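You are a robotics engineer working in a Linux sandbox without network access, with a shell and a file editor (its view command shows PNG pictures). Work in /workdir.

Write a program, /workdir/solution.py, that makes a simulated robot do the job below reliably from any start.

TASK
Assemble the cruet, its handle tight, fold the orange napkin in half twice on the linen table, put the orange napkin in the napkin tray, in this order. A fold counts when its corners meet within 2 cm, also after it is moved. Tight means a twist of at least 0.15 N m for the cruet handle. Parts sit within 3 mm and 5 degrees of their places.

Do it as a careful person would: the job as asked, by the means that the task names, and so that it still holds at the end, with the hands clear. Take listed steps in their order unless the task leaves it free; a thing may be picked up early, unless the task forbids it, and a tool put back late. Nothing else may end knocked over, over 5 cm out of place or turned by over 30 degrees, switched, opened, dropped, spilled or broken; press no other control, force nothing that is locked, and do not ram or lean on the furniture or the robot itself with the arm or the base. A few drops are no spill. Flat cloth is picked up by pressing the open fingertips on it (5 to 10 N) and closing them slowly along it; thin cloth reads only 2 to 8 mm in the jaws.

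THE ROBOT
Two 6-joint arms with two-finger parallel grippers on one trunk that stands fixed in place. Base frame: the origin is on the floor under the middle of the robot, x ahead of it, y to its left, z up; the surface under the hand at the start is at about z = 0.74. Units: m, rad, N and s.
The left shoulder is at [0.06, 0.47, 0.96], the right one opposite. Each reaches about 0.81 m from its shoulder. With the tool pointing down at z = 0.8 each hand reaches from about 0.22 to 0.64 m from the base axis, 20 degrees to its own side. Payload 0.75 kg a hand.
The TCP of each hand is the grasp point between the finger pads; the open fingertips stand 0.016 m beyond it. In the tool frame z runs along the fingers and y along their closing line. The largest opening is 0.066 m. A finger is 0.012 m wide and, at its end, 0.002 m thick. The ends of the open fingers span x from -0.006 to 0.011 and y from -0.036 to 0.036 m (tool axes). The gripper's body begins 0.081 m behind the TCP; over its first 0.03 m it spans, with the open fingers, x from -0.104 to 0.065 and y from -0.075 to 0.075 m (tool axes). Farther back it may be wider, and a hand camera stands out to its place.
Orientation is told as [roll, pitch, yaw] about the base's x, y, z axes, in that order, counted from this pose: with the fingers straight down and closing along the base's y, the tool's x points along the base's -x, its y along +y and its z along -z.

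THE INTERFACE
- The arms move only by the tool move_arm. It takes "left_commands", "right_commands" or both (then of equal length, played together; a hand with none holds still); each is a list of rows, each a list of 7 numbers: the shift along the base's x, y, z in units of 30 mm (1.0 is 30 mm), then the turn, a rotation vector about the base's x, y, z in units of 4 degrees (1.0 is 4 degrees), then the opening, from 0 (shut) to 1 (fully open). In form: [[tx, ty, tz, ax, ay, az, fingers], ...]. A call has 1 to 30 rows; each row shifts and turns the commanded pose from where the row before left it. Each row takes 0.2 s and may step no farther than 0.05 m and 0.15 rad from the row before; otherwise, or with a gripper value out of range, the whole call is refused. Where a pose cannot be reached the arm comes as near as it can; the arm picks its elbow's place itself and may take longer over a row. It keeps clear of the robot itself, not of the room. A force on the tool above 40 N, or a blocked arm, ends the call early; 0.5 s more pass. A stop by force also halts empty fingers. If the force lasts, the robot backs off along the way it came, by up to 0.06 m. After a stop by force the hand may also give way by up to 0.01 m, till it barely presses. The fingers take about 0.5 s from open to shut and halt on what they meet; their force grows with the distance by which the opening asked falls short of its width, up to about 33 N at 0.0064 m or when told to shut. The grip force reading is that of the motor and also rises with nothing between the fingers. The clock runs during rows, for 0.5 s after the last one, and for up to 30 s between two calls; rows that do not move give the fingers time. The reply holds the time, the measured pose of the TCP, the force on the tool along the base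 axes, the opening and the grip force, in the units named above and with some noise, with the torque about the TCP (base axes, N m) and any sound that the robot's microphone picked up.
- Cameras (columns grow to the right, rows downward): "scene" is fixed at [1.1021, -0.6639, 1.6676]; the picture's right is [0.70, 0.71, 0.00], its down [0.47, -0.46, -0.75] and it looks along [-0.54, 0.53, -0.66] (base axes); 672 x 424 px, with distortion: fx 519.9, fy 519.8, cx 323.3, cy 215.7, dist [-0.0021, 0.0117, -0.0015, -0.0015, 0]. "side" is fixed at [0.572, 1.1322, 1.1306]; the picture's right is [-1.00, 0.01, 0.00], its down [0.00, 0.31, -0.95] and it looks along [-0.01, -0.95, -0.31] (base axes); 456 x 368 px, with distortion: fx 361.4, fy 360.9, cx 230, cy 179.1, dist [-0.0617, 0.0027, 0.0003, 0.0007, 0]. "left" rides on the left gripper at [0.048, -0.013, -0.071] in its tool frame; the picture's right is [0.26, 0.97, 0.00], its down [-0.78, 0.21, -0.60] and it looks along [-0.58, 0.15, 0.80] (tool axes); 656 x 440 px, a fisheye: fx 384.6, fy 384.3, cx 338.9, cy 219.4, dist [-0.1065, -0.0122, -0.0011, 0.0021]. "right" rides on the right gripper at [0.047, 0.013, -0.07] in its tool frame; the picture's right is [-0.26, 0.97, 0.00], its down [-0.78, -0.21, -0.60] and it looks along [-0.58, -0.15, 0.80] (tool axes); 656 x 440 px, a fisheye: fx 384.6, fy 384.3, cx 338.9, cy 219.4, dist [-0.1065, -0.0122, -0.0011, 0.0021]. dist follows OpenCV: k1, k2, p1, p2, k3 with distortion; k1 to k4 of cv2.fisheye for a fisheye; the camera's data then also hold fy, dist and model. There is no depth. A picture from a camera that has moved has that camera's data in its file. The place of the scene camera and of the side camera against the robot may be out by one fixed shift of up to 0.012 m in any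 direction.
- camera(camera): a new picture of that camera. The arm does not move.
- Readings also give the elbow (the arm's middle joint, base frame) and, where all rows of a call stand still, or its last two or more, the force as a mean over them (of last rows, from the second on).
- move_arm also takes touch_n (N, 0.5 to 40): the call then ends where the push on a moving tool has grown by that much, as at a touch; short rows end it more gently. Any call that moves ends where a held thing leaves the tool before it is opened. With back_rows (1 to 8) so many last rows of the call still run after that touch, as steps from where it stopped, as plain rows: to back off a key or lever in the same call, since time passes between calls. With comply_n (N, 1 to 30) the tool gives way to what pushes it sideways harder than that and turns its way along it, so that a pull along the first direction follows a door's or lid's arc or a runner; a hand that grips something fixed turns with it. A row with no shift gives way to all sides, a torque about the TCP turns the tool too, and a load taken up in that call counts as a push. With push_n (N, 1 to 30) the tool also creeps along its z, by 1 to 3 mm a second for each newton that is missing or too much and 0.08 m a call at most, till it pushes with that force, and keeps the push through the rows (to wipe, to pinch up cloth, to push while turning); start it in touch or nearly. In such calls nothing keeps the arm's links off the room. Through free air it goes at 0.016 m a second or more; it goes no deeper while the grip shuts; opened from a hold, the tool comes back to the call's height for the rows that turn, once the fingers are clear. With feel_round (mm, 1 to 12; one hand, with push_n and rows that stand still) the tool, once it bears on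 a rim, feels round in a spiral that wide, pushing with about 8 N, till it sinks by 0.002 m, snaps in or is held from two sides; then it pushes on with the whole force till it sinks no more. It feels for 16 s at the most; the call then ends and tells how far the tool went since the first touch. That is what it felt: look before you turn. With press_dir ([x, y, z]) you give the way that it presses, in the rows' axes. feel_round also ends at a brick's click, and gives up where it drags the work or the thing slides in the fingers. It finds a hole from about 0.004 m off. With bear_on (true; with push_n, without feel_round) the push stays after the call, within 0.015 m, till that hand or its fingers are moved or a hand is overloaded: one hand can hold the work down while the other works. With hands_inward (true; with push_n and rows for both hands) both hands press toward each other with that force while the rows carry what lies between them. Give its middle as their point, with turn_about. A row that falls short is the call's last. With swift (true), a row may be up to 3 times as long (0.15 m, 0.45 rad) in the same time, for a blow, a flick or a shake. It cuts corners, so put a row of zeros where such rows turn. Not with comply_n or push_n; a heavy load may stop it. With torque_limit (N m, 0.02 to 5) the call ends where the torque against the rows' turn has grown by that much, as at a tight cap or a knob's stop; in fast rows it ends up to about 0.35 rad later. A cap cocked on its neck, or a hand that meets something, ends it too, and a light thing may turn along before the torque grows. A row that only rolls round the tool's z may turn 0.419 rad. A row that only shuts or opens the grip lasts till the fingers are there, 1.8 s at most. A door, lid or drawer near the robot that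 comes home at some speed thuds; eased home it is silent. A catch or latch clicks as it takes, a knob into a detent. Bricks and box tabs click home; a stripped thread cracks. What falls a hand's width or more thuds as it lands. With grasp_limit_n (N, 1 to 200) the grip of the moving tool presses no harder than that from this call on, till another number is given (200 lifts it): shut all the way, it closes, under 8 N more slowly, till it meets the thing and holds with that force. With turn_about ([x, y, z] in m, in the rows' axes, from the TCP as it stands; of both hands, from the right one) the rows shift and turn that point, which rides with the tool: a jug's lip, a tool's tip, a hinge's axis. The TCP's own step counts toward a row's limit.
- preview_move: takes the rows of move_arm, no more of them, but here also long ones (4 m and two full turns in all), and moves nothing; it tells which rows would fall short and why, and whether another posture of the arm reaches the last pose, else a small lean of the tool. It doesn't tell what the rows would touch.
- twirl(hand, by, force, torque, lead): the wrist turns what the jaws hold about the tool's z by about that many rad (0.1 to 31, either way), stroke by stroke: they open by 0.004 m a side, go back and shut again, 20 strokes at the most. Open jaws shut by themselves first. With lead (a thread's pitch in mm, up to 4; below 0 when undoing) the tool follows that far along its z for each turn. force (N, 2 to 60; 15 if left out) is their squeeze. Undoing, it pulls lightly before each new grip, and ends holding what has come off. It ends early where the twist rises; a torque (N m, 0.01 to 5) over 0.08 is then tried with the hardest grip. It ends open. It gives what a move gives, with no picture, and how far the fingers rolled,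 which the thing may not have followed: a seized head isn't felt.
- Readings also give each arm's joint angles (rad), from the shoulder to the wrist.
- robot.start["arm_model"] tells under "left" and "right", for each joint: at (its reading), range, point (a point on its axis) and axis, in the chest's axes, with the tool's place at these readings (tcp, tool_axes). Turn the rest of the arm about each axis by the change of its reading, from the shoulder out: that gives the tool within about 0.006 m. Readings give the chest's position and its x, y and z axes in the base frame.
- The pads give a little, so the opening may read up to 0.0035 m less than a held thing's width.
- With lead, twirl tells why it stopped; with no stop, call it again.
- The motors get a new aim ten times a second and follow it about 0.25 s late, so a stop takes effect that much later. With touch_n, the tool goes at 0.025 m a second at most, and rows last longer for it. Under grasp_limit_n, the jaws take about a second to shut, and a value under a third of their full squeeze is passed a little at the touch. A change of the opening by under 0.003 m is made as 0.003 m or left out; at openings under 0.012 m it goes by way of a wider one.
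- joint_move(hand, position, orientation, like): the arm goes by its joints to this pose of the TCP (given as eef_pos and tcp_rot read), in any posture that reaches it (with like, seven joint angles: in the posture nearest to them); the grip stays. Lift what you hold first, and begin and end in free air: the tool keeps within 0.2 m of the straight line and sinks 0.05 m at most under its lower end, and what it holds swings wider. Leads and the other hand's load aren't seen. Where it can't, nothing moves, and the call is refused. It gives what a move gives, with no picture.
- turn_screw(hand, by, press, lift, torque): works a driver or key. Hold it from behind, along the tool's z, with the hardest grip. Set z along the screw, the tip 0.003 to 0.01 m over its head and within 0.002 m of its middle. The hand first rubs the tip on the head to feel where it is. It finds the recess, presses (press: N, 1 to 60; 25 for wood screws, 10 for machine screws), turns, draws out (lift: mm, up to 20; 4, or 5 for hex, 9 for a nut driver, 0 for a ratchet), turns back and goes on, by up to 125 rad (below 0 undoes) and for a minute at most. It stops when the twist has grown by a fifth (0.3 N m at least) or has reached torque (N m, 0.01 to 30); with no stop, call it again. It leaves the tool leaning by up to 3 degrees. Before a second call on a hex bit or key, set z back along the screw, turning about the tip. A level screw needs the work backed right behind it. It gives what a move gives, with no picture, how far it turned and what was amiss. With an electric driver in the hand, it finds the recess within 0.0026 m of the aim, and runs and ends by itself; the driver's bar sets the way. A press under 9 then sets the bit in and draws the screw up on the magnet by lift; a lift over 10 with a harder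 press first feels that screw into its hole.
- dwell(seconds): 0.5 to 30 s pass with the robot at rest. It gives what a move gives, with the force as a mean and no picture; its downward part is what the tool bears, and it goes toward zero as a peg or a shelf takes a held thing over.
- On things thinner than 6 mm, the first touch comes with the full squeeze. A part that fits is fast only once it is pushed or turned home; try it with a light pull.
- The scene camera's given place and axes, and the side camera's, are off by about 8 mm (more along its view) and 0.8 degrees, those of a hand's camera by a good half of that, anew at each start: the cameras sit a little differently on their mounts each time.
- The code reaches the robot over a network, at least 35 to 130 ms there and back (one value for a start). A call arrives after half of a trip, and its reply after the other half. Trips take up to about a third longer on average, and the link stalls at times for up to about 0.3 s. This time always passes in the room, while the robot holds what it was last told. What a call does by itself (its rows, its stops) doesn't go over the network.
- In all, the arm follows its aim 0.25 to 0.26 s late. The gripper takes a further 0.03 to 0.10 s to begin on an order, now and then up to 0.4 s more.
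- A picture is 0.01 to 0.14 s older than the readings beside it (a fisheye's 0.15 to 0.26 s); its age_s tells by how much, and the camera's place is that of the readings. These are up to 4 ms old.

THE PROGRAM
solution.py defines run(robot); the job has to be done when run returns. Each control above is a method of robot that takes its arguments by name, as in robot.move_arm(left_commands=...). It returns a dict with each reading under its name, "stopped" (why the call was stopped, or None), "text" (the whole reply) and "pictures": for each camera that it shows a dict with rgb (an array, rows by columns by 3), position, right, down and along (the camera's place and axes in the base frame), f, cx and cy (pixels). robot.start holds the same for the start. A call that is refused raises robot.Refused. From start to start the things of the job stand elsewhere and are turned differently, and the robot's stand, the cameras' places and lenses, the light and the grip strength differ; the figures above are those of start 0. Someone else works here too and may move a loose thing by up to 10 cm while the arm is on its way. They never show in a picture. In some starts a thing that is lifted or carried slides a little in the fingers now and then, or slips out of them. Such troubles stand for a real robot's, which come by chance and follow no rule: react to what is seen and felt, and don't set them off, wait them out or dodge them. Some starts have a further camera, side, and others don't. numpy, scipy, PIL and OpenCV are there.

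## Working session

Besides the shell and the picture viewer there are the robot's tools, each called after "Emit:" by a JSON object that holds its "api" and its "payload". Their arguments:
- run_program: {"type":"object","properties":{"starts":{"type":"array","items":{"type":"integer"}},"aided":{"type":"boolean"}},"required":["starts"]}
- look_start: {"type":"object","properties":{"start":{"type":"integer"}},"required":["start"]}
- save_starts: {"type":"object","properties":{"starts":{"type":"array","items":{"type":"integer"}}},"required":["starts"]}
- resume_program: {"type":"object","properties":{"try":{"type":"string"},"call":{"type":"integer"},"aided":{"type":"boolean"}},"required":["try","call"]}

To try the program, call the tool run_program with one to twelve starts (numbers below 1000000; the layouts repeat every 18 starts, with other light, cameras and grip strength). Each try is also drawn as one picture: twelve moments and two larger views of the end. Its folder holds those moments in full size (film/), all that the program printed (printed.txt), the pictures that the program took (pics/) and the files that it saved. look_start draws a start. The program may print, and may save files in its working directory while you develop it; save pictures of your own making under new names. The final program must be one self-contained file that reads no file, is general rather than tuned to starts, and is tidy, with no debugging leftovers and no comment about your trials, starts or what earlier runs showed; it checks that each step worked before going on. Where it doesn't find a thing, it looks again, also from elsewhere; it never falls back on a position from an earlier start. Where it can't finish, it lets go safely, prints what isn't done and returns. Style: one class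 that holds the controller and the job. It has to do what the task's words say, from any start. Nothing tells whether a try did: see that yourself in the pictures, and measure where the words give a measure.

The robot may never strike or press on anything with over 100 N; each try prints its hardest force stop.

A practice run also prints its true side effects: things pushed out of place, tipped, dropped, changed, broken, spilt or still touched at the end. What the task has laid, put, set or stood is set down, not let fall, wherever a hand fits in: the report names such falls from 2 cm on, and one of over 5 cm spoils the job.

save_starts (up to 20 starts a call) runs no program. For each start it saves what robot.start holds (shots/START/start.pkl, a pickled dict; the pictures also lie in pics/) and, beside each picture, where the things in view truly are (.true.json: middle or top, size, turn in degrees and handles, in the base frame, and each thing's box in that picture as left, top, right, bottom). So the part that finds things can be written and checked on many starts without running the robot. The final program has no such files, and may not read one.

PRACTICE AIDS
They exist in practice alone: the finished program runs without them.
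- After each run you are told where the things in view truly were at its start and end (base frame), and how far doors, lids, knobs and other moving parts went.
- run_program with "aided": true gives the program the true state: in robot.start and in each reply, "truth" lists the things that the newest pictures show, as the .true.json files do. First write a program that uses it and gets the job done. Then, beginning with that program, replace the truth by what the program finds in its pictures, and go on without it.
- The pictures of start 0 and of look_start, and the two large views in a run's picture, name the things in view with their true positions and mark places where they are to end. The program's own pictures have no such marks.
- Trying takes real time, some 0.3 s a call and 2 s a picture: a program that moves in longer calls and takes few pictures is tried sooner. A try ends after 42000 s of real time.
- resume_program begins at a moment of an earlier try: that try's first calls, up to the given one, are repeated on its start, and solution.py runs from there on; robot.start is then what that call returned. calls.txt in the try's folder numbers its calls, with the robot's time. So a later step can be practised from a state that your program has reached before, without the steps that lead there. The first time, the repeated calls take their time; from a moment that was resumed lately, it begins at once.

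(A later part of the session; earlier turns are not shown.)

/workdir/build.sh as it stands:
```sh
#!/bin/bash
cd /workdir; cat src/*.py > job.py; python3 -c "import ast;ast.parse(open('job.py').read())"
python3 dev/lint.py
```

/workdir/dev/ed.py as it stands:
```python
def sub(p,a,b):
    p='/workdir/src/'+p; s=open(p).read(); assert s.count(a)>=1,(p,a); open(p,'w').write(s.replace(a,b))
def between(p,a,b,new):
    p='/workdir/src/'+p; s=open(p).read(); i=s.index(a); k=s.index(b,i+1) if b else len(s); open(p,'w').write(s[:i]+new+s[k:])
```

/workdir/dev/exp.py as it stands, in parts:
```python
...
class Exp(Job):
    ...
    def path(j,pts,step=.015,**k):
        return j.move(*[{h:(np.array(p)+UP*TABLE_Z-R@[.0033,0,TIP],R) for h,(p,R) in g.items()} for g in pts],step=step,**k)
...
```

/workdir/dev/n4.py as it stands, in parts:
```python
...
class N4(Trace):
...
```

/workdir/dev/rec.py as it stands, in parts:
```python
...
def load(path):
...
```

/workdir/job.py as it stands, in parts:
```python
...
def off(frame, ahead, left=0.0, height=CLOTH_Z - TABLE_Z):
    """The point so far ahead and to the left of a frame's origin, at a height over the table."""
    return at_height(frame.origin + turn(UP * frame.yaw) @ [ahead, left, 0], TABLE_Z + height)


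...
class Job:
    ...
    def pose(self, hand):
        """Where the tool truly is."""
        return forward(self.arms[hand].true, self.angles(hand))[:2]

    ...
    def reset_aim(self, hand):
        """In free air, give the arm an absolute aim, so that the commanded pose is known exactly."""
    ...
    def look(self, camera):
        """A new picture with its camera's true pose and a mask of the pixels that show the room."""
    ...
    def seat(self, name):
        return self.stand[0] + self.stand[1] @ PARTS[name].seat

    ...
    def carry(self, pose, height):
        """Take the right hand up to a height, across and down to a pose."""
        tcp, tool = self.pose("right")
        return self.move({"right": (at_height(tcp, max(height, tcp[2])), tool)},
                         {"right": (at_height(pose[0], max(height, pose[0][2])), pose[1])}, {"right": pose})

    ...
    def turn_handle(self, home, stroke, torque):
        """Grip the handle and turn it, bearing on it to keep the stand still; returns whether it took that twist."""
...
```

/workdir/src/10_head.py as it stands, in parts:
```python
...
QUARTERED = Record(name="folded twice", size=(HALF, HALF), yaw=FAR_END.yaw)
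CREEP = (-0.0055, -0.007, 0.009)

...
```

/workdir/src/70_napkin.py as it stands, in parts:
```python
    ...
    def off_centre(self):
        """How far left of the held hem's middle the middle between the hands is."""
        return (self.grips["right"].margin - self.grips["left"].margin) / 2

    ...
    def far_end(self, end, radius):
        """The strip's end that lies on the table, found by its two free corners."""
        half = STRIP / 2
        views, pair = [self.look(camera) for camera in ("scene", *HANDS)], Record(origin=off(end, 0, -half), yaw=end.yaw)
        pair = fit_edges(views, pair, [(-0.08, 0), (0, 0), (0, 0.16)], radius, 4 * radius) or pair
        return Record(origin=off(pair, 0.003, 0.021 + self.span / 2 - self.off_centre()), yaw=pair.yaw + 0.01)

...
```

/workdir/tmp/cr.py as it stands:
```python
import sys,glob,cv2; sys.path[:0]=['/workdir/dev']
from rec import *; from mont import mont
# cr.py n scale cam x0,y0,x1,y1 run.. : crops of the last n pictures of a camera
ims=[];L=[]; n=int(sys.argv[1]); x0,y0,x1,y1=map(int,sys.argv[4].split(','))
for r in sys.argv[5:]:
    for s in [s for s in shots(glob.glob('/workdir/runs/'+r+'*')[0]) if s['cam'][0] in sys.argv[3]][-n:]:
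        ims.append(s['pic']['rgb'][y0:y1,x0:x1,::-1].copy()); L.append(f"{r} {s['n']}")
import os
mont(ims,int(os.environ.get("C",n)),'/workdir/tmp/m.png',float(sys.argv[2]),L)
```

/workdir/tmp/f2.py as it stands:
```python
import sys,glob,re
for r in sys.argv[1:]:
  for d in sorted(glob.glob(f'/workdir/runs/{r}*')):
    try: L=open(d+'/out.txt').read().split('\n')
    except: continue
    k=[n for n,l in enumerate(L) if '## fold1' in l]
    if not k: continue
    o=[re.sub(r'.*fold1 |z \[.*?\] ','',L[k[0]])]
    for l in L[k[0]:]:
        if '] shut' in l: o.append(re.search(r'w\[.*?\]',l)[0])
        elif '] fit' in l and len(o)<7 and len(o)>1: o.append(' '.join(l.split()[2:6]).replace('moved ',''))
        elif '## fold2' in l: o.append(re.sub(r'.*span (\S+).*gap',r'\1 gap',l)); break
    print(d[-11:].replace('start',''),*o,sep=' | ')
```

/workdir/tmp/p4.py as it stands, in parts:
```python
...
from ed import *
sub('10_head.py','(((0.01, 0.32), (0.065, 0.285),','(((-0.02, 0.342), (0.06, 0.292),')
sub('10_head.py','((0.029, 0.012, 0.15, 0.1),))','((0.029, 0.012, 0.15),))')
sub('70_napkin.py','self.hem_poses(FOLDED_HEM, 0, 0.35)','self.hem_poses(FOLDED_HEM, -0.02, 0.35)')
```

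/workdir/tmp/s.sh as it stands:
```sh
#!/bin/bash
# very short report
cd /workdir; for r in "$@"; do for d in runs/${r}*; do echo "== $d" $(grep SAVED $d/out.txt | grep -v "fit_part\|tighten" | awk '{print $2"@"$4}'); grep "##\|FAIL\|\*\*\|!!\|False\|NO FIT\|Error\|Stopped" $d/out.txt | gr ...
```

```bash
cd /workdir; SKIP=creep tmp/s.sh 186; grep "turn_handle\|tighten" runs/186_start33/out.txt | cut -c1-150; python3 tmp/f2.py 186
```

```text
== runs/186_start31 cruet@232 take@260 two@291 hang@300 fold1@316 pair@351 held2@365 fold2@382 held4@418
[316] ## fold1 0-3[-6,-7] 1-2[2,-3] z [1,1,1,1] gap 9 top 8
[382] ## fold2 span 0.122 3-2[-5,6] 0-2[-2,10] 1-2[-2,-1] z [7,2,1,6] gap 12 top 22
[426] ## tray 3-2[-14,7] 0-2[-3,14] 1-2[-2,0] z [10,7,6,9] gap 16 top 40
== runs/186_start32 cruet@237 take@264 two@302 hang@312 fold1@328 pair@364 held2@380 fold2@398 held4@436
[46-47] is_down column 0.757 -> False 
  ** [257] OOR: row 21 (row 21: joint 2 at its end (1 is at the shoulder); sho right OOR: row 21 (row 21: joint 2 at its
[328] ## fold1 0-3[-2,-1] 1-2[0,1] z [1,2,1,1] gap 2 top 6
[398] ## fold2 span 0.131 3-2[-5,1] 0-2[-5,2] 1-2[-2,0] z [4,2,1,5] gap 7 top 15
[444] ## tray 3-2[-10,6] 0-2[-6,9] 1-2[-2,1] z [10,7,6,10] gap 12 top 24
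== runs/186_start33
  !! [218] salt pot (523 -358 793) -> (514 -365 787) -160 tilt 0
  !! [229] pepper pot (522 -292 789) -> (527 -303 787) -130 tilt 0
  !! [229] oregano pot (455 -293 790) -> (464 -285 787) -120 tilt 0
  !! [229] mustard pot (456 -359 792) -> (446 -350 787) -80 tilt 0
[232-242] turn_handle (489.9 -321.4 809.6) 0.220 -> False w0.0367
[242-252] turn_handle (489.9 -321.4 809.6) 0.180 -> False w0.0367
[252-262] turn_handle (489.9 -321.4 809.6) 0.155 -> False w0.0367
Stopped because the handle does not get tight. Not done: assembling the cruet, the napkin's first fold, its second fold,
[263] FAIL set_down the handle does not get tight
== runs/186_start35 cruet@242 take@272 two@299 hang@307 fold1@323 pair@355 held2@371 fold2@389 held4@425
  ** [50] stopped in row 6 (right hand): the force on the tool changed by as much as was asked; the commanded pose now l
[50-51] is_down column 0.756 -> False 
[323] ## fold1 0-3[-8,-5] 1-2[0,-4] z [1,1,1,1] gap 9 top 15
[389] ## fold2 span 0.127 3-2[-5,-3] 0-2[0,-1] 1-2[-2,-1] z [5,1,1,5] gap 7 top 19
[433] ## tray 3-2[-6,-1] 0-2[1,2] 1-2[-1,2] z [9,7,6,9] gap 8 top 22
== runs/186_start36 cruet@252 take@280 two@311 hang@318 fold1@334 pair@370 held2@384 fold2@400 held4@438
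  ** [45] stopped in row 7 (right hand): the force on the tool changed by as much as was asked; the commanded pose now l
[45-46] is_down column 0.756 -> False 
  ** [52] stopped in row 6 (right hand): the force on the tool changed by as much as was asked; the commanded pose now l
[52-53] is_down column 0.756 -> False 
[334] ## fold1 0-3[-5,-1] 1-2[-1,1] z [1,1,1,1] gap 5 top 6
[400] ## fold2 span 0.109 3-2[-10,-15] 0-2[-6,-13] 1-2[-5,-2] z [2,1,1,3] gap 18 top 25
[446] ## tray 3-2[-16,-18] 0-2[-6,-14] 1-2[-5,0] z [7,7,6,6] gap 24 top 33
== runs/186_start37 cruet@222 take@250 two@280 hang@289 fold1@305 pair@339 held2@355 fold2@373 held4@412
  !! [90] oregano pot (433 -450 775) -> (456 -434 775) -89 tilt 0
[305] ## fold1 0-3[-8,-6] 1-2[2,-6] z [1,1,1,1] gap 10 top 15
[373] ## fold2 span 0.132 3-2[-8,-2] 0-2[-1,5] 1-2[0,0] z [5,2,1,5] gap 9 top 18
[420] ## tray 3-2[-11,12] 0-2[-1,17] 1-2[-1,2] z [9,7,6,9] gap 17 top 25
== runs/186_start38 cruet@228 take@256 two@290 hang@297 fold1@313 pair@346 held2@360 fold2@377 held4@417
[313] ## fold1 0-3[-3,-2] 1-2[0,1] z [1,2,1,1] gap 4 top 6
[377] ## fold2 span 0.117 3-2[-1,-2] 0-2[4,-3] 1-2[-3,-2] z [3,2,1,4] gap 7 top 19
[425] ## tray 3-2[-6,7] 0-2[3,9] 1-2[-2,1] z [9,7,6,9] gap 10 top 23
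== runs/186_start39 cruet@228 take@256 two@287 hang@296 fold1@312 pair@347 held2@361 fold2@377 held4@414
[312] ## fold1 0-3[-2,0] 1-2[-2,6] z [2,1,1,1] gap 6 top 7
[377] ## fold2 span 0.116 3-2[-9,-15] 0-2[-2,-12] 1-2[-3,-3] z [2,1,1,3] gap 17 top 20
[422] ## tray 3-2[-14,-13] 0-2[-3,-8] 1-2[-2,1] z [8,7,6,7] gap 19 top 29
SAVED tighten160 call 160
[160-172] turn_handle (489.9 -321.4 809.6) 0.080 -> False w0.0372
[172-182] turn_handle (489.9 -321.4 809.6) 0.080 -> False w0.0369
[182-193] turn_handle (489.9 -321.4 809.6) 0.080 -> False w0.0372
[193-205] turn_handle (489.9 -321.4 809.6) 0.080 -> False w0.0367
[205-220] turn_handle (489.9 -321.4 809.6) 0.080 -> False w0.0367
[220-232] turn_handle (489.9 -321.4 809.6) 0.080 -> True w0.0367
[232-242] turn_handle (489.9 -321.4 809.6) 0.220 -> False w0.0367
[242-252] turn_handle (489.9 -321.4 809.6) 0.180 -> False w0.0367
[252-262] turn_handle (489.9 -321.4 809.6) 0.155 -> False w0.0367
186_31 | 0-3[-6,-7] 1-2[2,-3] gap 9 top 8 | w[90,399] | 1.13 [-8,-7] 50 | w[81,21] | 1.02 [-1,-10] 75 | w[18,21] | 0.83 [22,-14] -42 | 0.122 gap 12 top 22
186_32 | 0-3[-2,-1] 1-2[0,1] gap 2 top 6 | w[65,403] | 1.14 [-6,-7] -75 | w[34,19] | 1.05 [1,1] 50 | w[19,19] | 1.00 [17,-30] -84 | 0.131 gap 7 top 15
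186_35 | 0-3[-8,-5] 1-2[0,-4] gap 9 top 15 | w[21,403] | 1.07 [-12,0] 0 | w[21,19] | 1.10 [-7,2] 125 | w[21,19] | 0.93 [16,-27] -56 | 0.127 gap 7 top 19
186_36 | 0-3[-5,-1] 1-2[-1,1] gap 5 top 6 | w[19,396] | 1.07 [-13,-2] -50 | w[19,22] | 1.09 [-7,-9] 100 | w[19,21] | 1.05 [24,9] 28 | 0.109 gap 18 top 25
186_37 | 0-3[-8,-6] 1-2[2,-6] gap 10 top 15 | w[78,403] | 1.12 [-10,-10] 50 | w[81,22] | 1.07 [-4,-10] 125 | w[22,22] | 0.57 [19,-25] -70 | 0.132 gap 9 top 18
186_38 | 0-3[-3,-2] 1-2[0,1] gap 4 top 6 | w[33,400] | 1.08 [-14,7] -75 | w[33,19] | 1.13 [-12,-1] 50 | w[19,19] | 0.90 [19,-20] -42 | 0.117 gap 7 top 19
186_39 | 0-3[-2,0] 1-2[-2,6] gap 6 top 7 | w[61,403] | 1.10 [-12,1] 0 | w[61,26] | 1.16 [-8,-9] 125 | w[20,22] | 0.99 [25,-3] 0 | 0.116 gap 17 top 20
```

```bash
cd /workdir
for s in 31 36 39 38; do echo "== $s"; sed -n '/SAVED fold1/,$p' runs/186_start$s/out.txt | grep "margin\|shut\|drop\|fit\|held[34]" | cut -c1-130; done
```

```text
== 31
[330] fit 1.05 moved [-1,5] 0 true
[337] shut w[90,399] l 
[342] fit 1.13 moved [-8,-7] 50 true 0[-1,2] 3[-1,0]
[348] margin 24 moved 5 tip [21,22,5] 0[4,14,25] 3[12,1,22]
[350] shut w[81,21] r 0[-13,2,-27] 3[-1,4,-30]
[353] drop w[81,21] l  at[18,129,41] [[350,-2,1],[348,-6,1]]
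[360] fit 1.02 moved [-1,-10] 75 true
[363] margin 27 moved 0 tip [20,-25,8]
[364] shut w[18,21] l 
[373] fit 0.83 moved [22,-14] -42 true 1[-6,1] 2[-4,1]
[377] fit 1.17 moved [-5,0] 12 true 1[-6,2] 2[-3,2]
[379] drop w[18,21] r 0[-8,1,-22] 3[2,3,-26] at[-24,24,9] l  at[-23,138,12] [[-1,0,2],[1,-1,1]]
[404] shut w[402,24] r 
[405] ## held3 3-2[-6,10] 0-2[-1,11] 1-2[-2,-1] z [6,2,1,6] gap 12 top 28
[410] margin 27 moved -36 tip [27,-85,8]
[411] shut w[27,24] l 
[413] drop w[27,24] r  at[-120,109,21] 
[418] ## held4 3-2[-9,11] 0-2[-2,16] 1-2[-2,-1] z [6,2,1,5] gap 17 top 44
SAVED held4 call 418
[421] drop w[24,495] l  at[-168,509,15] 
== 36
[348] fit 1.07 moved [0,5] 50 true
[359] shut w[19,396] l 
[364] fit 1.07 moved [-13,-2] -50 true 0[4,0] 3[5,2]
[367] margin 29 moved 0 tip [22,24,7] 0[15,-4,28] 3[19,-4,24]
[369] shut w[19,22] r 0[8,-3,-37] 3[15,0,-27]
[372] drop w[19,21] l  at[11,124,39] [[354,31,1],[355,32,1]]
[379] fit 1.09 moved [-7,-9] 100 true
[382] margin 28 moved 0 tip [22,-24,8]
[383] shut w[19,21] l 
[391] fit 1.05 moved [24,9] 28 true 1[-4,0] 2[1,1]
[395] fit 1.27 moved [-2,9] 24 true 1[-3,1] 2[2,2]
[397] drop w[22,21] r 0[12,-1,-34] 3[10,0,-30] at[-23,21,8] l  at[-23,126,9] [[2,1,2],[8,1,1]]
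[424] shut w[398,25] r 
[425] ## held3 3-2[-11,-14] 0-2[-6,-12] 1-2[-5,-1] z [2,1,1,2] gap 18 top 30
[430] margin 28 moved -33 tip [27,-85,7]
[431] shut w[25,25] l 
[433] drop w[25,25] r  at[-118,113,20] 
[438] ## held4 3-2[-10,-15] 0-2[-5,-12] 1-2[-5,-1] z [3,1,1,2] gap 18 top 40
SAVED held4 call 438
[441] drop w[25,499] l  at[-130,500,15] 
== 39
[326] fit 1.16 moved [0,2] 25 true
[336] shut w[61,403] l 
[341] fit 1.10 moved [-12,1] 0 true 0[2,2] 3[4,2]
[344] margin 27 moved 0 tip [21,26,8] 0[12,-1,26] 3[16,-5,22]
[346] shut w[61,26] r 0[12,-6,-35] 3[21,1,-22]
[349] drop w[60,22] l  at[21,121,39] [[350,6,1],[355,9,1]]
[356] fit 1.16 moved [-8,-9] 125 true
[359] margin 23 moved 0 tip [22,-22,7]
[360] shut w[20,22] l 
[368] fit 0.99 moved [25,-3] 0 true 1[-6,4] 2[0,7]
[372] fit 1.27 moved [-6,6] 0 true 1[-5,5] 2[2,7]
[374] drop w[19,32] r 0[11,0,-36] 3[15,0,-31] at[-21,23,8] l  at[-24,134,7] [[1,4,1],[7,8,1]]
[400] shut w[401,87] r 
[401] ## held3 3-2[-9,-14] 0-2[-1,-12] 1-2[-2,-3] z [3,1,1,3] gap 16 top 22
[406] margin 23 moved -18 tip [27,-86,8]
[407] shut w[24,83] l 
[409] drop w[24,83] r  at[-125,119,20] 
[414] ## held4 3-2[-12,-11] 0-2[-3,-8] 1-2[-3,-3] z [3,1,1,3] gap 16 top 36
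SAVED held4 call 414
[417] drop w[24,503] l  at[-149,476,18] 
== 38
[327] fit 1.20 moved [-2,6] 0 true
[335] shut w[33,400] l 
[340] fit 1.08 moved [-14,7] -75 true 0[3,-12] 3[4,-10]
[343] margin 27 moved 0 tip [23,25,9] 0[15,-16,29] 3[18,-17,25]
[345] shut w[33,19] r 0[-1,10,-42] 3[3,10,-40]
[348] drop w[33,19] l  at[12,121,41] [[346,14,2],[350,15,1]]
[355] fit 1.13 moved [-12,-1] 50 true
[358] margin 29 moved 0 tip [21,-25,9]
[359] shut w[19,19] l 
[368] fit 0.90 moved [19,-20] -42 true 1[-8,-9] 2[-4,-9]
[372] fit 1.03 moved [0,5] 90 true 1[-7,-8] 2[-4,-8]
[374] drop w[19,19] r 0[5,1,-37] 3[6,2,-36] at[-23,24,11] l  at[-23,136,9] [[2,-9,2],[5,-8,1]]
[403] shut w[396,30] r 
[404] ## held3 3-2[-1,-2] 0-2[4,-3] 1-2[-3,-1] z [3,2,1,4] gap 7 top 32
[409] margin 29 moved -38 tip [27,-85,9]
[410] shut w[26,30] l 
[412] drop w[26,30] r  at[-114,109,20] 
[417] ## held4 3-2[-6,4] 0-2[1,4] 1-2[-3,-2] z [3,1,1,4] gap 8 top 36
SAVED held4 call 417
[420] drop w[26,503] l  at[-131,521,15] 
```

```bash
cd /workdir && cat > tmp/f3.py <<'E'
import sys,re,glob,numpy as np
V=lambda s:np.array(eval(s))
print('run      span mr ml | grip0 grip3 (ahead,out of tip) | drop0 drop3 (out,along) | tip-far | f2 3-2 0-2 | tray 3-2 0-2 gap')
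for r in sys.argv[1:]:
  for d in sorted(glob.glob(f'/workdir/runs/{r}*')):
    try:
        T=open(d+'/out.txt').read(); k=T.index('## fold2'); A,B=T[:k],T[k:]
        M=re.findall(r'margin (\d+) moved \S+ tip (\S+)(.*)',A); mr=[m for m in M if '3[' in m[2]][-1]; ml=M[-1]
        g=[(V(mr[1])-V(x))[:2] for x in re.findall(r'[03](\[\S+)',mr[2])]
        D=re.findall(r'drop \S+ r 0(\S+) 3(\S+) at(\S+) l .*at(\S+) (\S+)',A)[-1]; c,s=np.cos(.42),np.sin(.42)
        h=[np.round([V(x)[0]*c-V(x)[2]*s,-V(x)[0]*s-V(x)[2]*c]).astype(int) for x in D[:2]]
        f=re.search(r'span (\S+) 3-2(\S+) 0-2(\S+)',B); t=re.search(r'tray 3-2(\S+) 0-2(\S+).*gap (\d+)',B)
        print(d[-11:].replace('start',''),f[1][2:],mr[0],ml[0],'|',*g,'|',*h,'|',(V(D[2])-V(D[4])[1])[:2],'|',f[2],f[3],'|',*(t.groups() if t else ()))
    except Exception as e: pass
E
python3 tmp/f3.py 154 170 171 178 186 | sed 's/\[ */[/g;s/  */ /g'
```

```text
run span mr ml | grip0 grip3 (ahead,out of tip) | drop0 drop3 (out,along) | tip-far | f2 3-2 0-2 | tray 3-2 0-2 gap
154_24 129 21 26 | [7 27] [6 24] | [6 30] [4 29] | [-26 20] | [2,3] [4,2] | [-1,11] [4,11] 12
154_25 122 29 28 | [9 28] [7 26] | [14 32] [10 28] | [-24 24] | [0,-3] [3,-4] | [-4,0] [2,1] 6
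170_28 126 23 21 | [7 30] [5 31] | [11 28] [14 28] | [-25 25] | [-4,-3] [-4,-2] | [-4,-2] [-1,2] 11
171_20 116 22 27 | [7 32] [7 28] | [14 27] [9 25] | [-22 26] | [-1,11] [2,2] | [-2,7] [2,5] 8
178_20 117 28 25 | [10 36] [9 36] | [21 31] [17 32] | [-20 29] | [1,-5] [3,-3] | [-3,-4] [2,0] 9
178_22 110 24 24 | [12 16] [11 16] | [1 28] [1 26] | [-25 21] | [-1,5] [1,1] | [-7,6] [-2,6] 10
178_27 120 25 28 | [12 23] [1 31] | [3 31] [22 18] | [-27 18] | [-11,-8] [4,4] | [-14,-4] [5,10] 24
178_28 113 29 22 | [6 37] [2 37] | [17 33] [22 27] | [-31 23] | [-8,-13] [0,-8] | [-12,-5] [0,-2] 13
178_30 130 26 24 | [12 6] [2 26] | [1 24] [23 15] | [-25 19] | [-12,-8] [-1,16] | [-19,2] [1,28] 33
186_31 122 24 27 | [17 8] [9 21] | [2 23] [12 23] | [-25 25] | [-5,6] [-2,10] | [-14,7] [-3,14] 16
186_32 131 24 25 | [18 10] [15 12] | [0 24] [-1 25] | [-23 20] | [-5,1] [-5,2] | [-10,6] [-6,9] 12
186_35 127 26 24 | [12 25] [10 31] | [7 32] [11 31] | [-33 19] | [-5,-3] [0,-1] | [-6,-1] [1,2] 8
186_36 109 29 28 | [7 28] [3 28] | [25 26] [21 23] | [-31 20] | [-10,-15] [-6,-13] | [-16,-18] [-6,-14] 24
186_37 132 23 25 | [4 18] [-1 27] | [1 34] [13 30] | [-38 19] | [-8,-2] [-1,5] | [-11,12] [-1,17] 17
186_38 117 27 29 | [8 41] [5 42] | [20 32] [20 30] | [-28 32] | [-1,-2] [4,-3] | [-6,7] [3,9] 10
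186_39 116 27 23 | [9 27] [5 31] | [25 28] [26 22] | [-28 15] | [-9,-15] [-2,-12] | [-14,-13] [-3,-8] 19
```

```bash
cd /workdir && python3 - <<'E'
import sys; sys.path[:0]=['dev']
from ed import *
sub('70_napkin.py','off(pair, 0.003, 0.021 + self.span / 2 - self.off_centre())','off(pair, 0.007, 0.079)')
sub('10_head.py','CREEP = (-0.0055, -0.007, 0.009)','CREEP = (-0.0055, -0.009, 0.009)')
E
./build.sh; cat tmp/t4.py; python3 - <<'E'
import sys; sys.path[:0]=['/workdir/dev']
from rec import *
for e in load('/workdir/runs/186_start33'):
    r=e[2]
    if e[0]=='move_arm' and 200<r['n']<264 and r['right_grip_width']<.03: print(r['n'],e[1].get('torque_limit'),len(e[1]['right_commands']),'w',r['right_grip_width'],'g',r['right_grasp_force'],'F',r['right_wrist_force'],'T',r['right_wrist_torque'],'p',r['right_eef_pos'],'j6',r['right_joint angles'][6],(r['stopped'] or '')[:40])
E
```

```text
import sys,re; sys.path[:0]=['/workdir/dev','/workdir']
from vw import *
d=glob.glob('runs/'+sys.argv[1]+'*')[0]; lo,hi=map(int,sys.argv[2:4])
for name,kw,q in load(d):
    if name=='camera' and lo<=q['n']<=hi and q.get('truth'):
        T={x['name']:x for x in q['truth']}
        if 'cruet handle' in T and 'cruet stand' in T: print(q['n'],'T',T['cruet handle']['centre'],T['cruet handle']['yaw'],T['cruet stand']['centre'],T['cruet stand']['yaw'],T.get('cruet tray',{}).get('yaw'))
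    if name=='move_arm' and 'right_commands' in kw and lo<=q['n']<=hi:
        c=np.array(kw['right_commands']); print(q['n'],len(c),np.round(c[:,:3].sum(0)*30,1),round(c[:,5].sum()*4,1),np.round(np.array(q['right_eef_pos'])*1e3,1),'j6',q['right_joint angles'][6],'F',q['right_wrist_force'],'T',q['right_wrist_torque'][2],'g',q['right_grasp_force'],round(q['right_grip_width']*1e3,1),'S' if q['stopped'] else '')
201 None 4 w 0.0226 g 20.5 F [-3.5, 0.5, 3.1] T [0.01, -0.12, 0.09] p [0.4869, -0.3242, 0.8357] j6 -1.991 
202 None 3 w 0.0226 g 21.2 F [-2.7, -0.4, 6.9] T [-0.07, 0.17, 0.03] p [0.4871, -0.3243, 0.8356] j6 -1.991 
203 0.08 30 w 0.0226 g 20.7 F [-3.1, -0.9, 6.1] T [0.05, -0.1, 0.16] p [0.4876, -0.3266, 0.8348] j6 2.002 
204 None 1 w 0.0226 g 20.6 F [7.8, 1.8, -0.4] T [-0.09, 0.05, 0.22] p [0.4875, -0.3266, 0.8349] j6 2.005 
216 None 4 w 0.0228 g 21.3 F [-2.7, -0.5, 2.2] T [0.06, -0.12, 0.05] p [0.4872, -0.3248, 0.8356] j6 -1.983 
217 None 3 w 0.0228 g 21.0 F [-0.7, 0.2, 5.8] T [-0.07, 0.24, 0.06] p [0.4873, -0.3248, 0.8356] j6 -1.983 
218 0.08 30 w 0.0217 g 20.9 F [1.3, 1.2, 1.2] T [-0.04, 0.1, 0.32] p [0.4865, -0.3262, 0.8311] j6 2.012 
219 None 1 w 0.0217 g 20.8 F [3.1, 1.6, -1.7] T [-0.03, -0.06, 0.13] p [0.4865, -0.3262, 0.8311] j6 2.014 
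227 None 4 w 0.0226 g 21.2 F [1.7, 0.9, 3.0] T [0.0, 0.04, 0.08] p [0.4865, -0.3254, 0.8352] j6 -1.984 
228 None 3 w 0.0226 g 21.4 F [1.2, 1.3, 7.5] T [-0.06, 0.21, 0.01] p [0.4866, -0.3254, 0.835] j6 -1.984 
229 0.08 30 w 0.0217 g 21.1 F [2.9, 1.1, -0.4] T [-0.12, 0.15, -0.27] p [0.4847, -0.3281, 0.8307] j6 -0.632 stopped in row 11 (right hand): the torq
230 None 3 w 0.0217 g 21.0 F [3.5, 0.0, -0.1] T [0.09, 0.26, 0.28] p [0.4851, -0.3286, 0.8306] j6 -0.578 
238 None 4 w 0.0245 g 20.8 F [0.6, 1.1, 3.0] T [0.0, -0.04, 0.06] p [0.4874, -0.3256, 0.8485] j6 -0.321 
239 None 5 w 0.0245 g 20.9 F [0.3, 1.9, 13.6] T [-0.11, 0.36, 0.06] p [0.4878, -0.3256, 0.8482] j6 -0.321 
240 0.22 21 w 0.0247 g 20.8 F [-6.7, -2.4, 5.8] T [0.07, -0.14, 0.33] p [0.4882, -0.3257, 0.8446] j6 0.278 
241 None 1 w 0.0247 g 21.0 F [1.3, 0.3, 0.2] T [-0.08, -0.1, -0.03] p [0.4882, -0.3256, 0.8446] j6 0.278 
248 None 4 w 0.0245 g 21.0 F [-4.4, -0.4, 2.3] T [0.02, -0.12, 0.09] p [0.4878, -0.3257, 0.8479] j6 -0.291 
249 None 5 w 0.0245 g 21.3 F [-3.6, -0.5, 11.6] T [-0.06, 0.31, 0.04] p [0.4881, -0.3257, 0.8477] j6 -0.291 
250 0.18 21 w 0.0247 g 20.7 F [-1.8, 0.1, 7.5] T [-0.08, 0.08, 0.32] p [0.4888, -0.3258, 0.8444] j6 0.3 
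251 None 1 w 0.0247 g 21.3 F [0.5, 0.2, -0.6] T [-0.08, -0.2, -0.01] p [0.4888, -0.3257, 0.8445] j6 0.304 
258 None 4 w 0.0245 g 21.1 F [1.8, 0.7, 2.4] T [0.06, -0.02, 0.06] p [0.4879, -0.3264, 0.8478] j6 -0.284 
259 None 5 w 0.0245 g 21.3 F [-3.7, -0.6, 12.8] T [0.01, 0.39, 0.02] p [0.4883, -0.3264, 0.8475] j6 -0.284 
260 0.155 21 w 0.0247 g 20.9 F [-2.6, -0.2, 6.2] T [0.02, -0.09, 0.35] p [0.4885, -0.3263, 0.844] j6 0.309 
261 None 1 w 0.0247 g 20.8 F [1.3, 0.2, -0.7] T [-0.09, -0.11, -0.06] p [0.4885, -0.3263, 0.8441] j6 0.311 
```

```bash
cd /workdir
cat > solution.py <<'E'
import sys; sys.path[:0]=['/workdir/dev']
from n4 import *
def run(robot):
    j=N4(robot,'186_start33/tighten160'); j.reset_aim('right'); home=j.seat('handle'); j.arms['right'].opening=.037
    for step,z,push,angle,T in ((.03,.022,.007,.4,(.13,.1)),(.03,.028,.007,.4,(.18,.15,.12)),(.03,.016,.007,.4,(.18,.15,.12)),(.07,.022,.007,.5,(.22,.18,.15)),(.14,.022,.007,.6,(.22,.18,.15))):
        for t in T:
            print('## try',step,z,push,t)
            r=j.turn_handle(home,Record(angle=angle,step=step,grip_z=z,push=push),t); j.look('right')
            print('##',r,[robot_true['yaw'] for robot_true in map(j.robot.true,('cruet handle','cruet column','cruet stand')) if robot_true])
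            if r: break
E
```

```text
(no output)
```

Emit:
{"api": "resume_program", "payload": {"try": "186_start33", "call": 232, "aided": true}}

```text
start 33: the program ran to its end; ended at 659 s after 171 calls; force stops 0; side effects: none; picture: runs/187_start33/film.png
truly, at the start (base frame, m): salt pot middle [0.355, -0.272, 0.775], turned -90.0 degrees; pepper pot middle [0.355, -0.342, 0.775], turned -90.0 degrees; oregano pot middle [0.433, -0.45, 0.775], turned -90.0 degrees; mustard pot middle [0.352, -0.418, 0.775], turned -90.0 degrees; cruet column middle [0.5, -0.45, 0.771], turned -90.0 degrees; cruet handle middle [0.55, -0.42, 0.764], turned -90.0 degrees; orange napkin middle [0.427, -0.006, 0.741], its own corners [[0.242, 0.166, 0.741], [0.259, -0.19, 0.741], [0.61, -0.173, 0.741], [0.594, 0.173, 0.741]], 98% lying open; linen table top [0.545, -0.02, 0.74], turned -90.0 degrees; napkin tray top [0.445, 0.32, 0.745], turned -90.0 degrees; cruet tray middle [0.445, -0.36, 0.746], turned -90.0 degrees; cruet stand middle [0.489, -0.324, 0.783], turned -90.0 degrees; napkin tray middle [0.445, 0.32, 0.755], turned -90.0 degrees
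truly, at the end (base frame, m): salt pot middle [0.513, -0.37, 0.787], turned -171.0 degrees; pepper pot middle [0.536, -0.309, 0.787], turned -136.0 degrees; oregano pot middle [0.475, -0.285, 0.787], turned -126.0 degrees; mustard pot middle [0.45, -0.347, 0.787], turned -86.0 degrees; cruet column middle [0.494, -0.327, 0.783], turned -163.0 degrees; cruet handle middle [0.493, -0.327, 0.831], turned -83.0 degrees; orange napkin middle [0.427, -0.006, 0.741], its own corners [[0.242, 0.166, 0.741], [0.259, -0.19, 0.741], [0.61, -0.173, 0.741], [0.594, 0.173, 0.741]], 98% lying open; linen table top [0.545, -0.02, 0.74], turned -90.0 degrees; napkin tray top [0.445, 0.32, 0.745], turned -90.0 degrees; cruet stand middle [0.493, -0.327, 0.783], turned -111.0 degrees; cruet tray middle [0.447, -0.36, 0.746], turned -91.0 degrees; napkin tray middle [0.445, 0.32, 0.755], turned -90.0 degrees
```

```bash
cd /workdir && cat > tmp/t5.py <<'E'
import sys,glob; sys.path[:0]=['/workdir/dev']
from rec import *
d=glob.glob('/workdir/runs/'+sys.argv[1]+'*')[0]; P=[l.strip()[3:] for l in open(d+'/out.txt') if l.startswith('##')]; k=0
for e in load(d):
    r=e[2]
    if e[0]=='move_arm' and e[1].get('torque_limit') or e[0]=='twirl': print(*P[k:k+2],'|',r['n'],'w',r['right_grip_width'],'g',r['right_grasp_force'],'Fz',r['right_wrist_force'][2],'T',p['right_wrist_torque'][2],r['right_wrist_torque'][2],'dz',round(1e3*(r['right_eef_pos'][2]-p['right_eef_pos'][2]),1),(r['stopped'] or '')[:18]); k+=2
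    if e[0]=='move_arm': p=r
E
python3 tmp/t5.py 187; ls runs/187*/pics | tail -3; rm -f tmp/m.png; C=2 python3 tmp/cr.py 1 2 r 130,60,530,380 187
```

```text
try 0.03 0.022 0.007 0.13 False [-76.0, -159.0, -108.0] | 169 w 0.0247 g 21.0 Fz 7.9 T 0.05 0.23 dz -2.7 
try 0.03 0.022 0.007 0.1 False [-77.0, -160.0, -108.0] | 180 w 0.0247 g 20.9 Fz 7.2 T 0.03 0.29 dz -3.2 
try 0.03 0.028 0.007 0.18 False [-78.0, -160.0, -108.0] | 193 w 0.0243 g 21.2 Fz 8.3 T 0.04 0.26 dz -2.2 
try 0.03 0.028 0.007 0.15 False [-78.0, -160.0, -109.0] | 205 w 0.0245 g 21.2 Fz 7.1 T 0.02 0.26 dz -2.4 
try 0.03 0.028 0.007 0.12 False [-79.0, -161.0, -109.0] | 217 w 0.0243 g 20.9 Fz 6.8 T 0.04 0.28 dz -2.0 
try 0.03 0.016 0.007 0.18 False [-80.0, -161.0, -109.0] | 229 w 0.0249 g 21.3 Fz 9.5 T 0.21 0.25 dz -2.3 
try 0.03 0.016 0.007 0.15 False [-81.0, -162.0, -110.0] | 241 w 0.0249 g 20.7 Fz 7.2 T 0.04 0.31 dz -2.1 
try 0.03 0.016 0.007 0.12 False [-81.0, -162.0, -110.0] | 253 w 0.0249 g 21.5 Fz 8.3 T 0.03 0.27 dz -2.6 
try 0.07 0.022 0.007 0.22 False [-82.0, -162.0, -110.0] | 266 w 0.0247 g 21.1 Fz 7.1 T 0.04 0.34 dz -2.8 
try 0.07 0.022 0.007 0.18 False [-82.0, -162.0, -111.0] | 279 w 0.0247 g 21.0 Fz 7.4 T 0.03 0.26 dz -3.1 
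try 0.07 0.022 0.007 0.15 False [-83.0, -163.0, -111.0] | 293 w 0.0247 g 21.0 Fz 7.0 T 0.06 0.29 dz -2.9 
try 0.14 0.022 0.007 0.22 False [-83.0, -163.0, -111.0] | 306 w 0.0249 g 20.5 Fz 6.7 T 0.03 0.3 dz -3.1 
try 0.14 0.022 0.007 0.18 False [-83.0, -163.0, -111.0] | 317 w 0.0247 g 21.3 Fz 7.0 T 0.04 0.38 dz -3.7 
try 0.14 0.022 0.007 0.15 False [-83.0, -163.0, -111.0] | 328 w 0.0247 g 21.4 Fz 8.0 T 0.05 0.27 dz -3.2 
440_right.png
449_right.json
449_right.png
```

View /workdir/tmp/m.png

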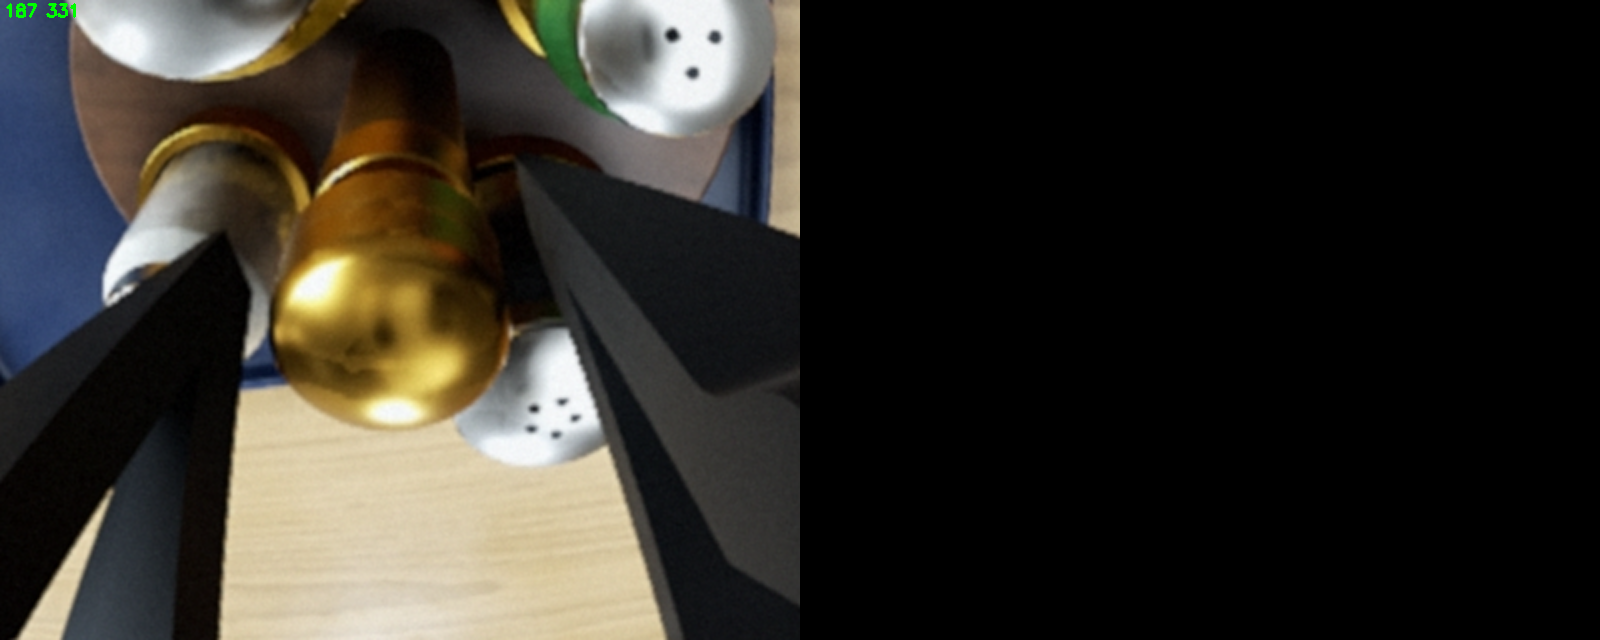

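```bash
cd /workdir && cat > tmp/t6.py <<'E'
import sys,glob; sys.path[:0]=['/workdir/dev']
from rec import *
import numpy as np
for d in sorted(x for r in sys.argv[1:] for x in glob.glob(f'/workdir/runs/{r}*')):
    A={1:[],-1:[]}; R=[]; N=[]; p=None; g=0
    for e in load(d):
        r=e[2]
        if e[0]!='move_arm': continue
        if p and 'right_commands' in e[1] and max(map(abs,r['right_tcp_rot'][:2]))<.15:
            dj=r['right_joint angles'][6]-p['right_joint angles'][6]; T=r['right_wrist_torque'][2]; lim=e[1].get('torque_limit')
            if lim: g=r['right_grasp_force']
            if lim==.08 and not r['stopped']: R.append(T)
            elif lim and lim>.08: N.append(f"{lim:.2f}{'S' if r['stopped'] else ':%.2f'%T}")
            elif p['stopped'] and 'torque' in p['stopped']: N.append(f'>{T}')
            elif abs(dj)>.25 and not lim and abs(r['right_joint angles'][0]-p['right_joint angles'][0])<abs(dj)/2: A[np.sign(dj)].append(T)
        p=r
    print(d[-11:],'g',g,'air+ %.2f(%d) air- %.2f(%d) run %.2f(%d)'%(np.median(A[1]),len(A[1]),np.median(A[-1]),len(A[-1]),np.median(R),len(R)),*N[:7])
E
python3 tmp/t6.py 178 186 2>/dev/null
```

```text
178_start20 g 32.7 air+ 0.12(6) air- -0.10(11) run 0.12(4) >0.41 0.22S >0.52
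178_start22 g 26.0 air+ 0.08(8) air- -0.10(12) run 0.11(4) >0.32 0.22S >0.27
178_start26 g 0 air+ 0.13(84) air- -0.14(82) run nan(0)
178_start27 g 32.8 air+ 0.07(6) air- -0.08(12) run 0.06(4) >0.29 0.22S >0.42
178_start28 g 30.6 air+ 0.08(6) air- -0.11(12) run 0.15(4) >0.35 0.22S >0.42
178_start30 g 33.0 air+ 0.10(7) air- -0.08(11) run 0.17(4) >0.49 0.22S >0.46
186_start31 g 25.8 air+ 0.10(6) air- -0.11(12) run 0.14(4) >0.21 0.22S >0.42
186_start32 g 33.2 air+ 0.09(8) air- -0.10(13) run 0.16(4) >0.34 0.22S >0.39
186_start33 g 20.9 air+ 0.13(7) air- -0.10(14) run 0.16(5) >0.28 0.22:0.33 0.18:0.32 0.15:0.35
186_start35 g 31.9 air+ 0.09(7) air- -0.11(12) run 0.16(4) >0.3 0.22S >0.36
186_start36 g 32.6 air+ 0.11(7) air- -0.14(12) run 0.17(4) >0.41 0.22S >0.55
186_start37 g 32.9 air+ 0.09(7) air- -0.13(13) run 0.14(4) >0.48 0.22S >0.5
186_start38 g 32.2 air+ 0.08(6) air- -0.09(11) run 0.08(4) >0.48 0.22S >0.36
186_start39 g 32.1 air+ 0.07(7) air- -0.11(12) run 0.08(4) >0.46 0.22S >0.47
```

```bash
cd /workdir && python3 - <<'E'
import sys,glob; sys.path[:0]=['/workdir/dev']
from rec import *
for d in ['runs/154_start26']+sorted(glob.glob('runs/15[567]_*'))+['runs/178_start22','runs/186_start31']:
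    print(d); o=[]
    for e in load(d):
        r=e[2]
        if e[0]=='move_arm' and (e[1].get('torque_limit') or 0)>.08 or e[0]=='twirl': o.append(f"{e[1].get('torque_limit',0):.2f} z{r['right_eef_pos'][2]*1e3:.0f} w{r['right_grip_width']*1e3:.1f} T{p['right_wrist_torque'][2]},{r['right_wrist_torque'][2]} "+(r['stopped'] or '')[11:17])
        if e[0]=='move_arm': p=r
    print(' | '.join(o))
E
grep -n "twirl" -r dev/*.py tmp/*.py | head -3; python3 - <<'E'
import sys,glob; sys.path[:0]=['/workdir/dev']
from rec import *
for d in sorted(glob.glob('/workdir/runs/01[89]_*')):
    for e in load(d):
        if e[0]=='twirl': print(e[1],[l for l in e[2]['text'].split('\n') if not l.startswith(('left','chest','right_'))])
E
```

```text
runs/154_start26
0.15 z837 w22.5 T-0.12,0.21  | 0.15 z837 w22.2 T-0.13,0.19  | 0.15 z837 w22.5 T-0.07,0.21  | 0.15 z836 w22.8 T-0.07,0.2  | 0.15 z834 w22.2 T-0.09,-0.29 row 25 | 0.15 z836 w22.5 T-0.04,-0.32 row 3  | 0.15 z834 w21.9 T-0.2,-0.3 row 10 | 0.15 z837 w22.8 T-0.13,-0.26 row 3  | 0.15 z833 w21.9 T-0.11,-0.19 row 10 | 0.15 z832 w21.3 T-0.09,-0.29 row 21
runs/155_start26
0.00 z834 w35.1 T-0.02,-0.12 t the 
runs/156_start26

runs/157_start26
0.09 z837 w36.6 T0.11,0.14  | 0.09 z837 w22.8 T0.18,0.16  | 0.15 z833 w21.9 T-0.03,0.32  | 0.20 z831 w21.6 T-0.03,0.27  | 0.20 z845 w24.6 T-0.06,-0.26 row 15 | 0.25 z845 w24.6 T-0.1,0.39  | 0.25 z845 w24.6 T-0.06,0.39  | 0.30 z844 w24.6 T-0.08,0.38  | 0.35 z845 w24.6 T-0.12,0.39 
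runs/178_start22
0.22 z847 w24.5 T0.01,-0.22 row 20
runs/186_start31
0.22 z848 w24.6 T-0.17,-0.16 row 7 
tmp/t5.py:6:    if e[0]=='move_arm' and e[1].get('torque_limit') or e[0]=='twirl': print(*P[k:k+2],'|',r['n'],'w',r['right_grip_width'],'g',r['right_grasp_force'],'Fz',r['right_wrist_force'][2],'T',p['right_wrist_torque'][2],r['right_wrist_torque'][2],'dz',round(1e3*(r['right_eef_pos'][2]-p['right_eef_pos'][2]),1),(r['stopped'] or '')[:18]); k+=2
{'hand': 'right', 'by': 12.0, 'force': 20.0, 'torque': 0.25, 'lead': 1.0} ['t: 239.2', 'fingers rolled: 4.276', 'strokes: 5']
{'hand': 'right', 'by': 12.0, 'force': 20.0, 'torque': 0.25, 'lead': 1.0} ['t: 291.5', 'stopped: the force on the tool changed by as much as was asked; the commanded pose is now the measured one', 'fingers rolled: 0.035', 'strokes: 2']
{'hand': 'right', 'by': 12.0, 'force': 20.0, 'torque': 0.25, 'lead': 1.0} ['t: 358.5', 'fingers rolled: 0.052', 'strokes: 3']
```

```bash
cd /workdir
cat > solution.py <<'E'
import sys; sys.path[:0]=['/workdir/dev']
from n4 import *
class X(N4):
    def roll(j,h,a,s,**k):
        if k: super().roll(h,-.02,.03)
        return super().roll(h,a,s,**k)
def run(robot):
    j=X(robot,'186_start33/tighten160'); j.reset_aim('right'); home=j.seat('handle'); j.arms['right'].opening=.037
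    for t in (.22,.18,.155,.13,.1):
        print('## try',t)
        r=j.turn_handle(home,NIP_UP,t); j.look('right')
        print('##',r,[robot_true['yaw'] for robot_true in map(j.robot.true,('cruet handle','cruet column','cruet stand')) if robot_true])
        if r: break
    j.carry((j.seat('handle')+UP*(.024+TIP),j.pose('right')[1]),0)
    for t in (.2,.16):
        print('## twirl',t); j.reading=j.robot.twirl(hand='right',by=1.,force=60,torque=t); j.look('right')
        print('##',[l for l in j.reading['text'].split('\n') if not l.startswith(('left','chest','right_'))],[robot_true['yaw'] for robot_true in map(j.robot.true,('cruet handle','cruet column','cruet stand')) if robot_true])
E
```

```text
(no output)
```

Emit:
{"api": "resume_program", "payload": {"try": "186_start33", "call": 232, "aided": true}}

```text
start 33: the program ran to its end; ended at 525 s after 60 calls; force stops 0; side effects: none; picture: runs/188_start33/film.png
truly, at the start (base frame, m): salt pot middle [0.355, -0.272, 0.775], turned -90.0 degrees; pepper pot middle [0.355, -0.342, 0.775], turned -90.0 degrees; oregano pot middle [0.433, -0.45, 0.775], turned -90.0 degrees; mustard pot middle [0.352, -0.418, 0.775], turned -90.0 degrees; cruet column middle [0.5, -0.45, 0.771], turned -90.0 degrees; cruet handle middle [0.55, -0.42, 0.764], turned -90.0 degrees; orange napkin middle [0.427, -0.006, 0.741], its own corners [[0.242, 0.166, 0.741], [0.259, -0.19, 0.741], [0.61, -0.173, 0.741], [0.594, 0.173, 0.741]], 98% lying open; linen table top [0.545, -0.02, 0.74], turned -90.0 degrees; napkin tray top [0.445, 0.32, 0.745], turned -90.0 degrees; cruet tray middle [0.445, -0.36, 0.746], turned -90.0 degrees; cruet stand middle [0.489, -0.324, 0.783], turned -90.0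 degrees; napkin tray middle [0.445, 0.32, 0.755], turned -90.0 degrees
truly, at the end (base frame, m): salt pot middle [0.511, -0.368, 0.787], turned -170.0 degrees; pepper pot middle [0.533, -0.306, 0.787], turned -135.0 degrees; oregano pot middle [0.472, -0.283, 0.787], turned -125.0 degrees; mustard pot middle [0.449, -0.345, 0.787], turned -85.0 degrees; cruet column middle [0.491, -0.325, 0.783], turned -162.0 degrees; cruet handle middle [0.491, -0.325, 0.831], turned -79.0 degrees; orange napkin middle [0.427, -0.006, 0.741], its own corners [[0.242, 0.166, 0.741], [0.259, -0.19, 0.741], [0.61, -0.173, 0.741], [0.594, 0.173, 0.741]], 98% lying open; linen table top [0.545, -0.02, 0.74], turned -90.0 degrees; napkin tray top [0.445, 0.32, 0.745], turned -90.0 degrees; cruet stand middle [0.491, -0.325, 0.783], turned -110.0 degrees; cruet tray middle [0.446, -0.36, 0.746], turned -90.0 degrees; napkin tray middle [0.445, 0.32, 0.755], turned -90.0 degrees
```

```bash
cd /workdir && python3 tmp/t5.py 188 | cut -c1-330; python3 - <<'E'
import sys,glob; sys.path[:0]=['/workdir/dev']
from rec import *
for e in load('/workdir/runs/188_start33'):
    if e[0]=='camera': print([k for k in e[2]]); break
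E
```

```text
try 0.22 False [-77.0, -159.0, -108.0] | 170 w 0.0247 g 20.8 Fz 7.3 T -0.21 0.28 dz -3.5 
try 0.18 False [-77.0, -160.0, -108.0] | 186 w 0.0247 g 21.3 Fz 6.2 T -0.15 0.28 dz -3.3 
try 0.155 False [-78.0, -160.0, -109.0] | 199 w 0.0247 g 20.9 Fz 6.4 T -0.19 0.27 dz -3.3 
try 0.13 True [-78.0, -160.0, -109.0] | 211 w 0.0245 g 21.1 Fz 2.2 T -0.26 -0.17 dz -0.4 stopped in row 5 (
twirl 0.2 ['t: 504.5', 'fingers rolled: 0.436', 'strokes: 2', 'stopped: the twist at the wrist rose to the torque asked for'] [-79.0, -161.0, -109.0] | 217 w 0.0583 g 0.0 Fz 0.3 T 0.05 -0.1 dz -0.1 the twist at the w
twirl 0.16 ['t: 524.6', 'fingers rolled: 0.419', 'strokes: 2', 'stopped: the twist at the wrist rose to the torque asked for'] [-79.0, -162.0, -110.0] | 219 w 0.0585 g 0.0 Fz -0.2 T 0.05 -0.09 dz -0.6 the twist at the w
['stopped', 'text', 'taken', 'truth', 'pictures', 'n']
```

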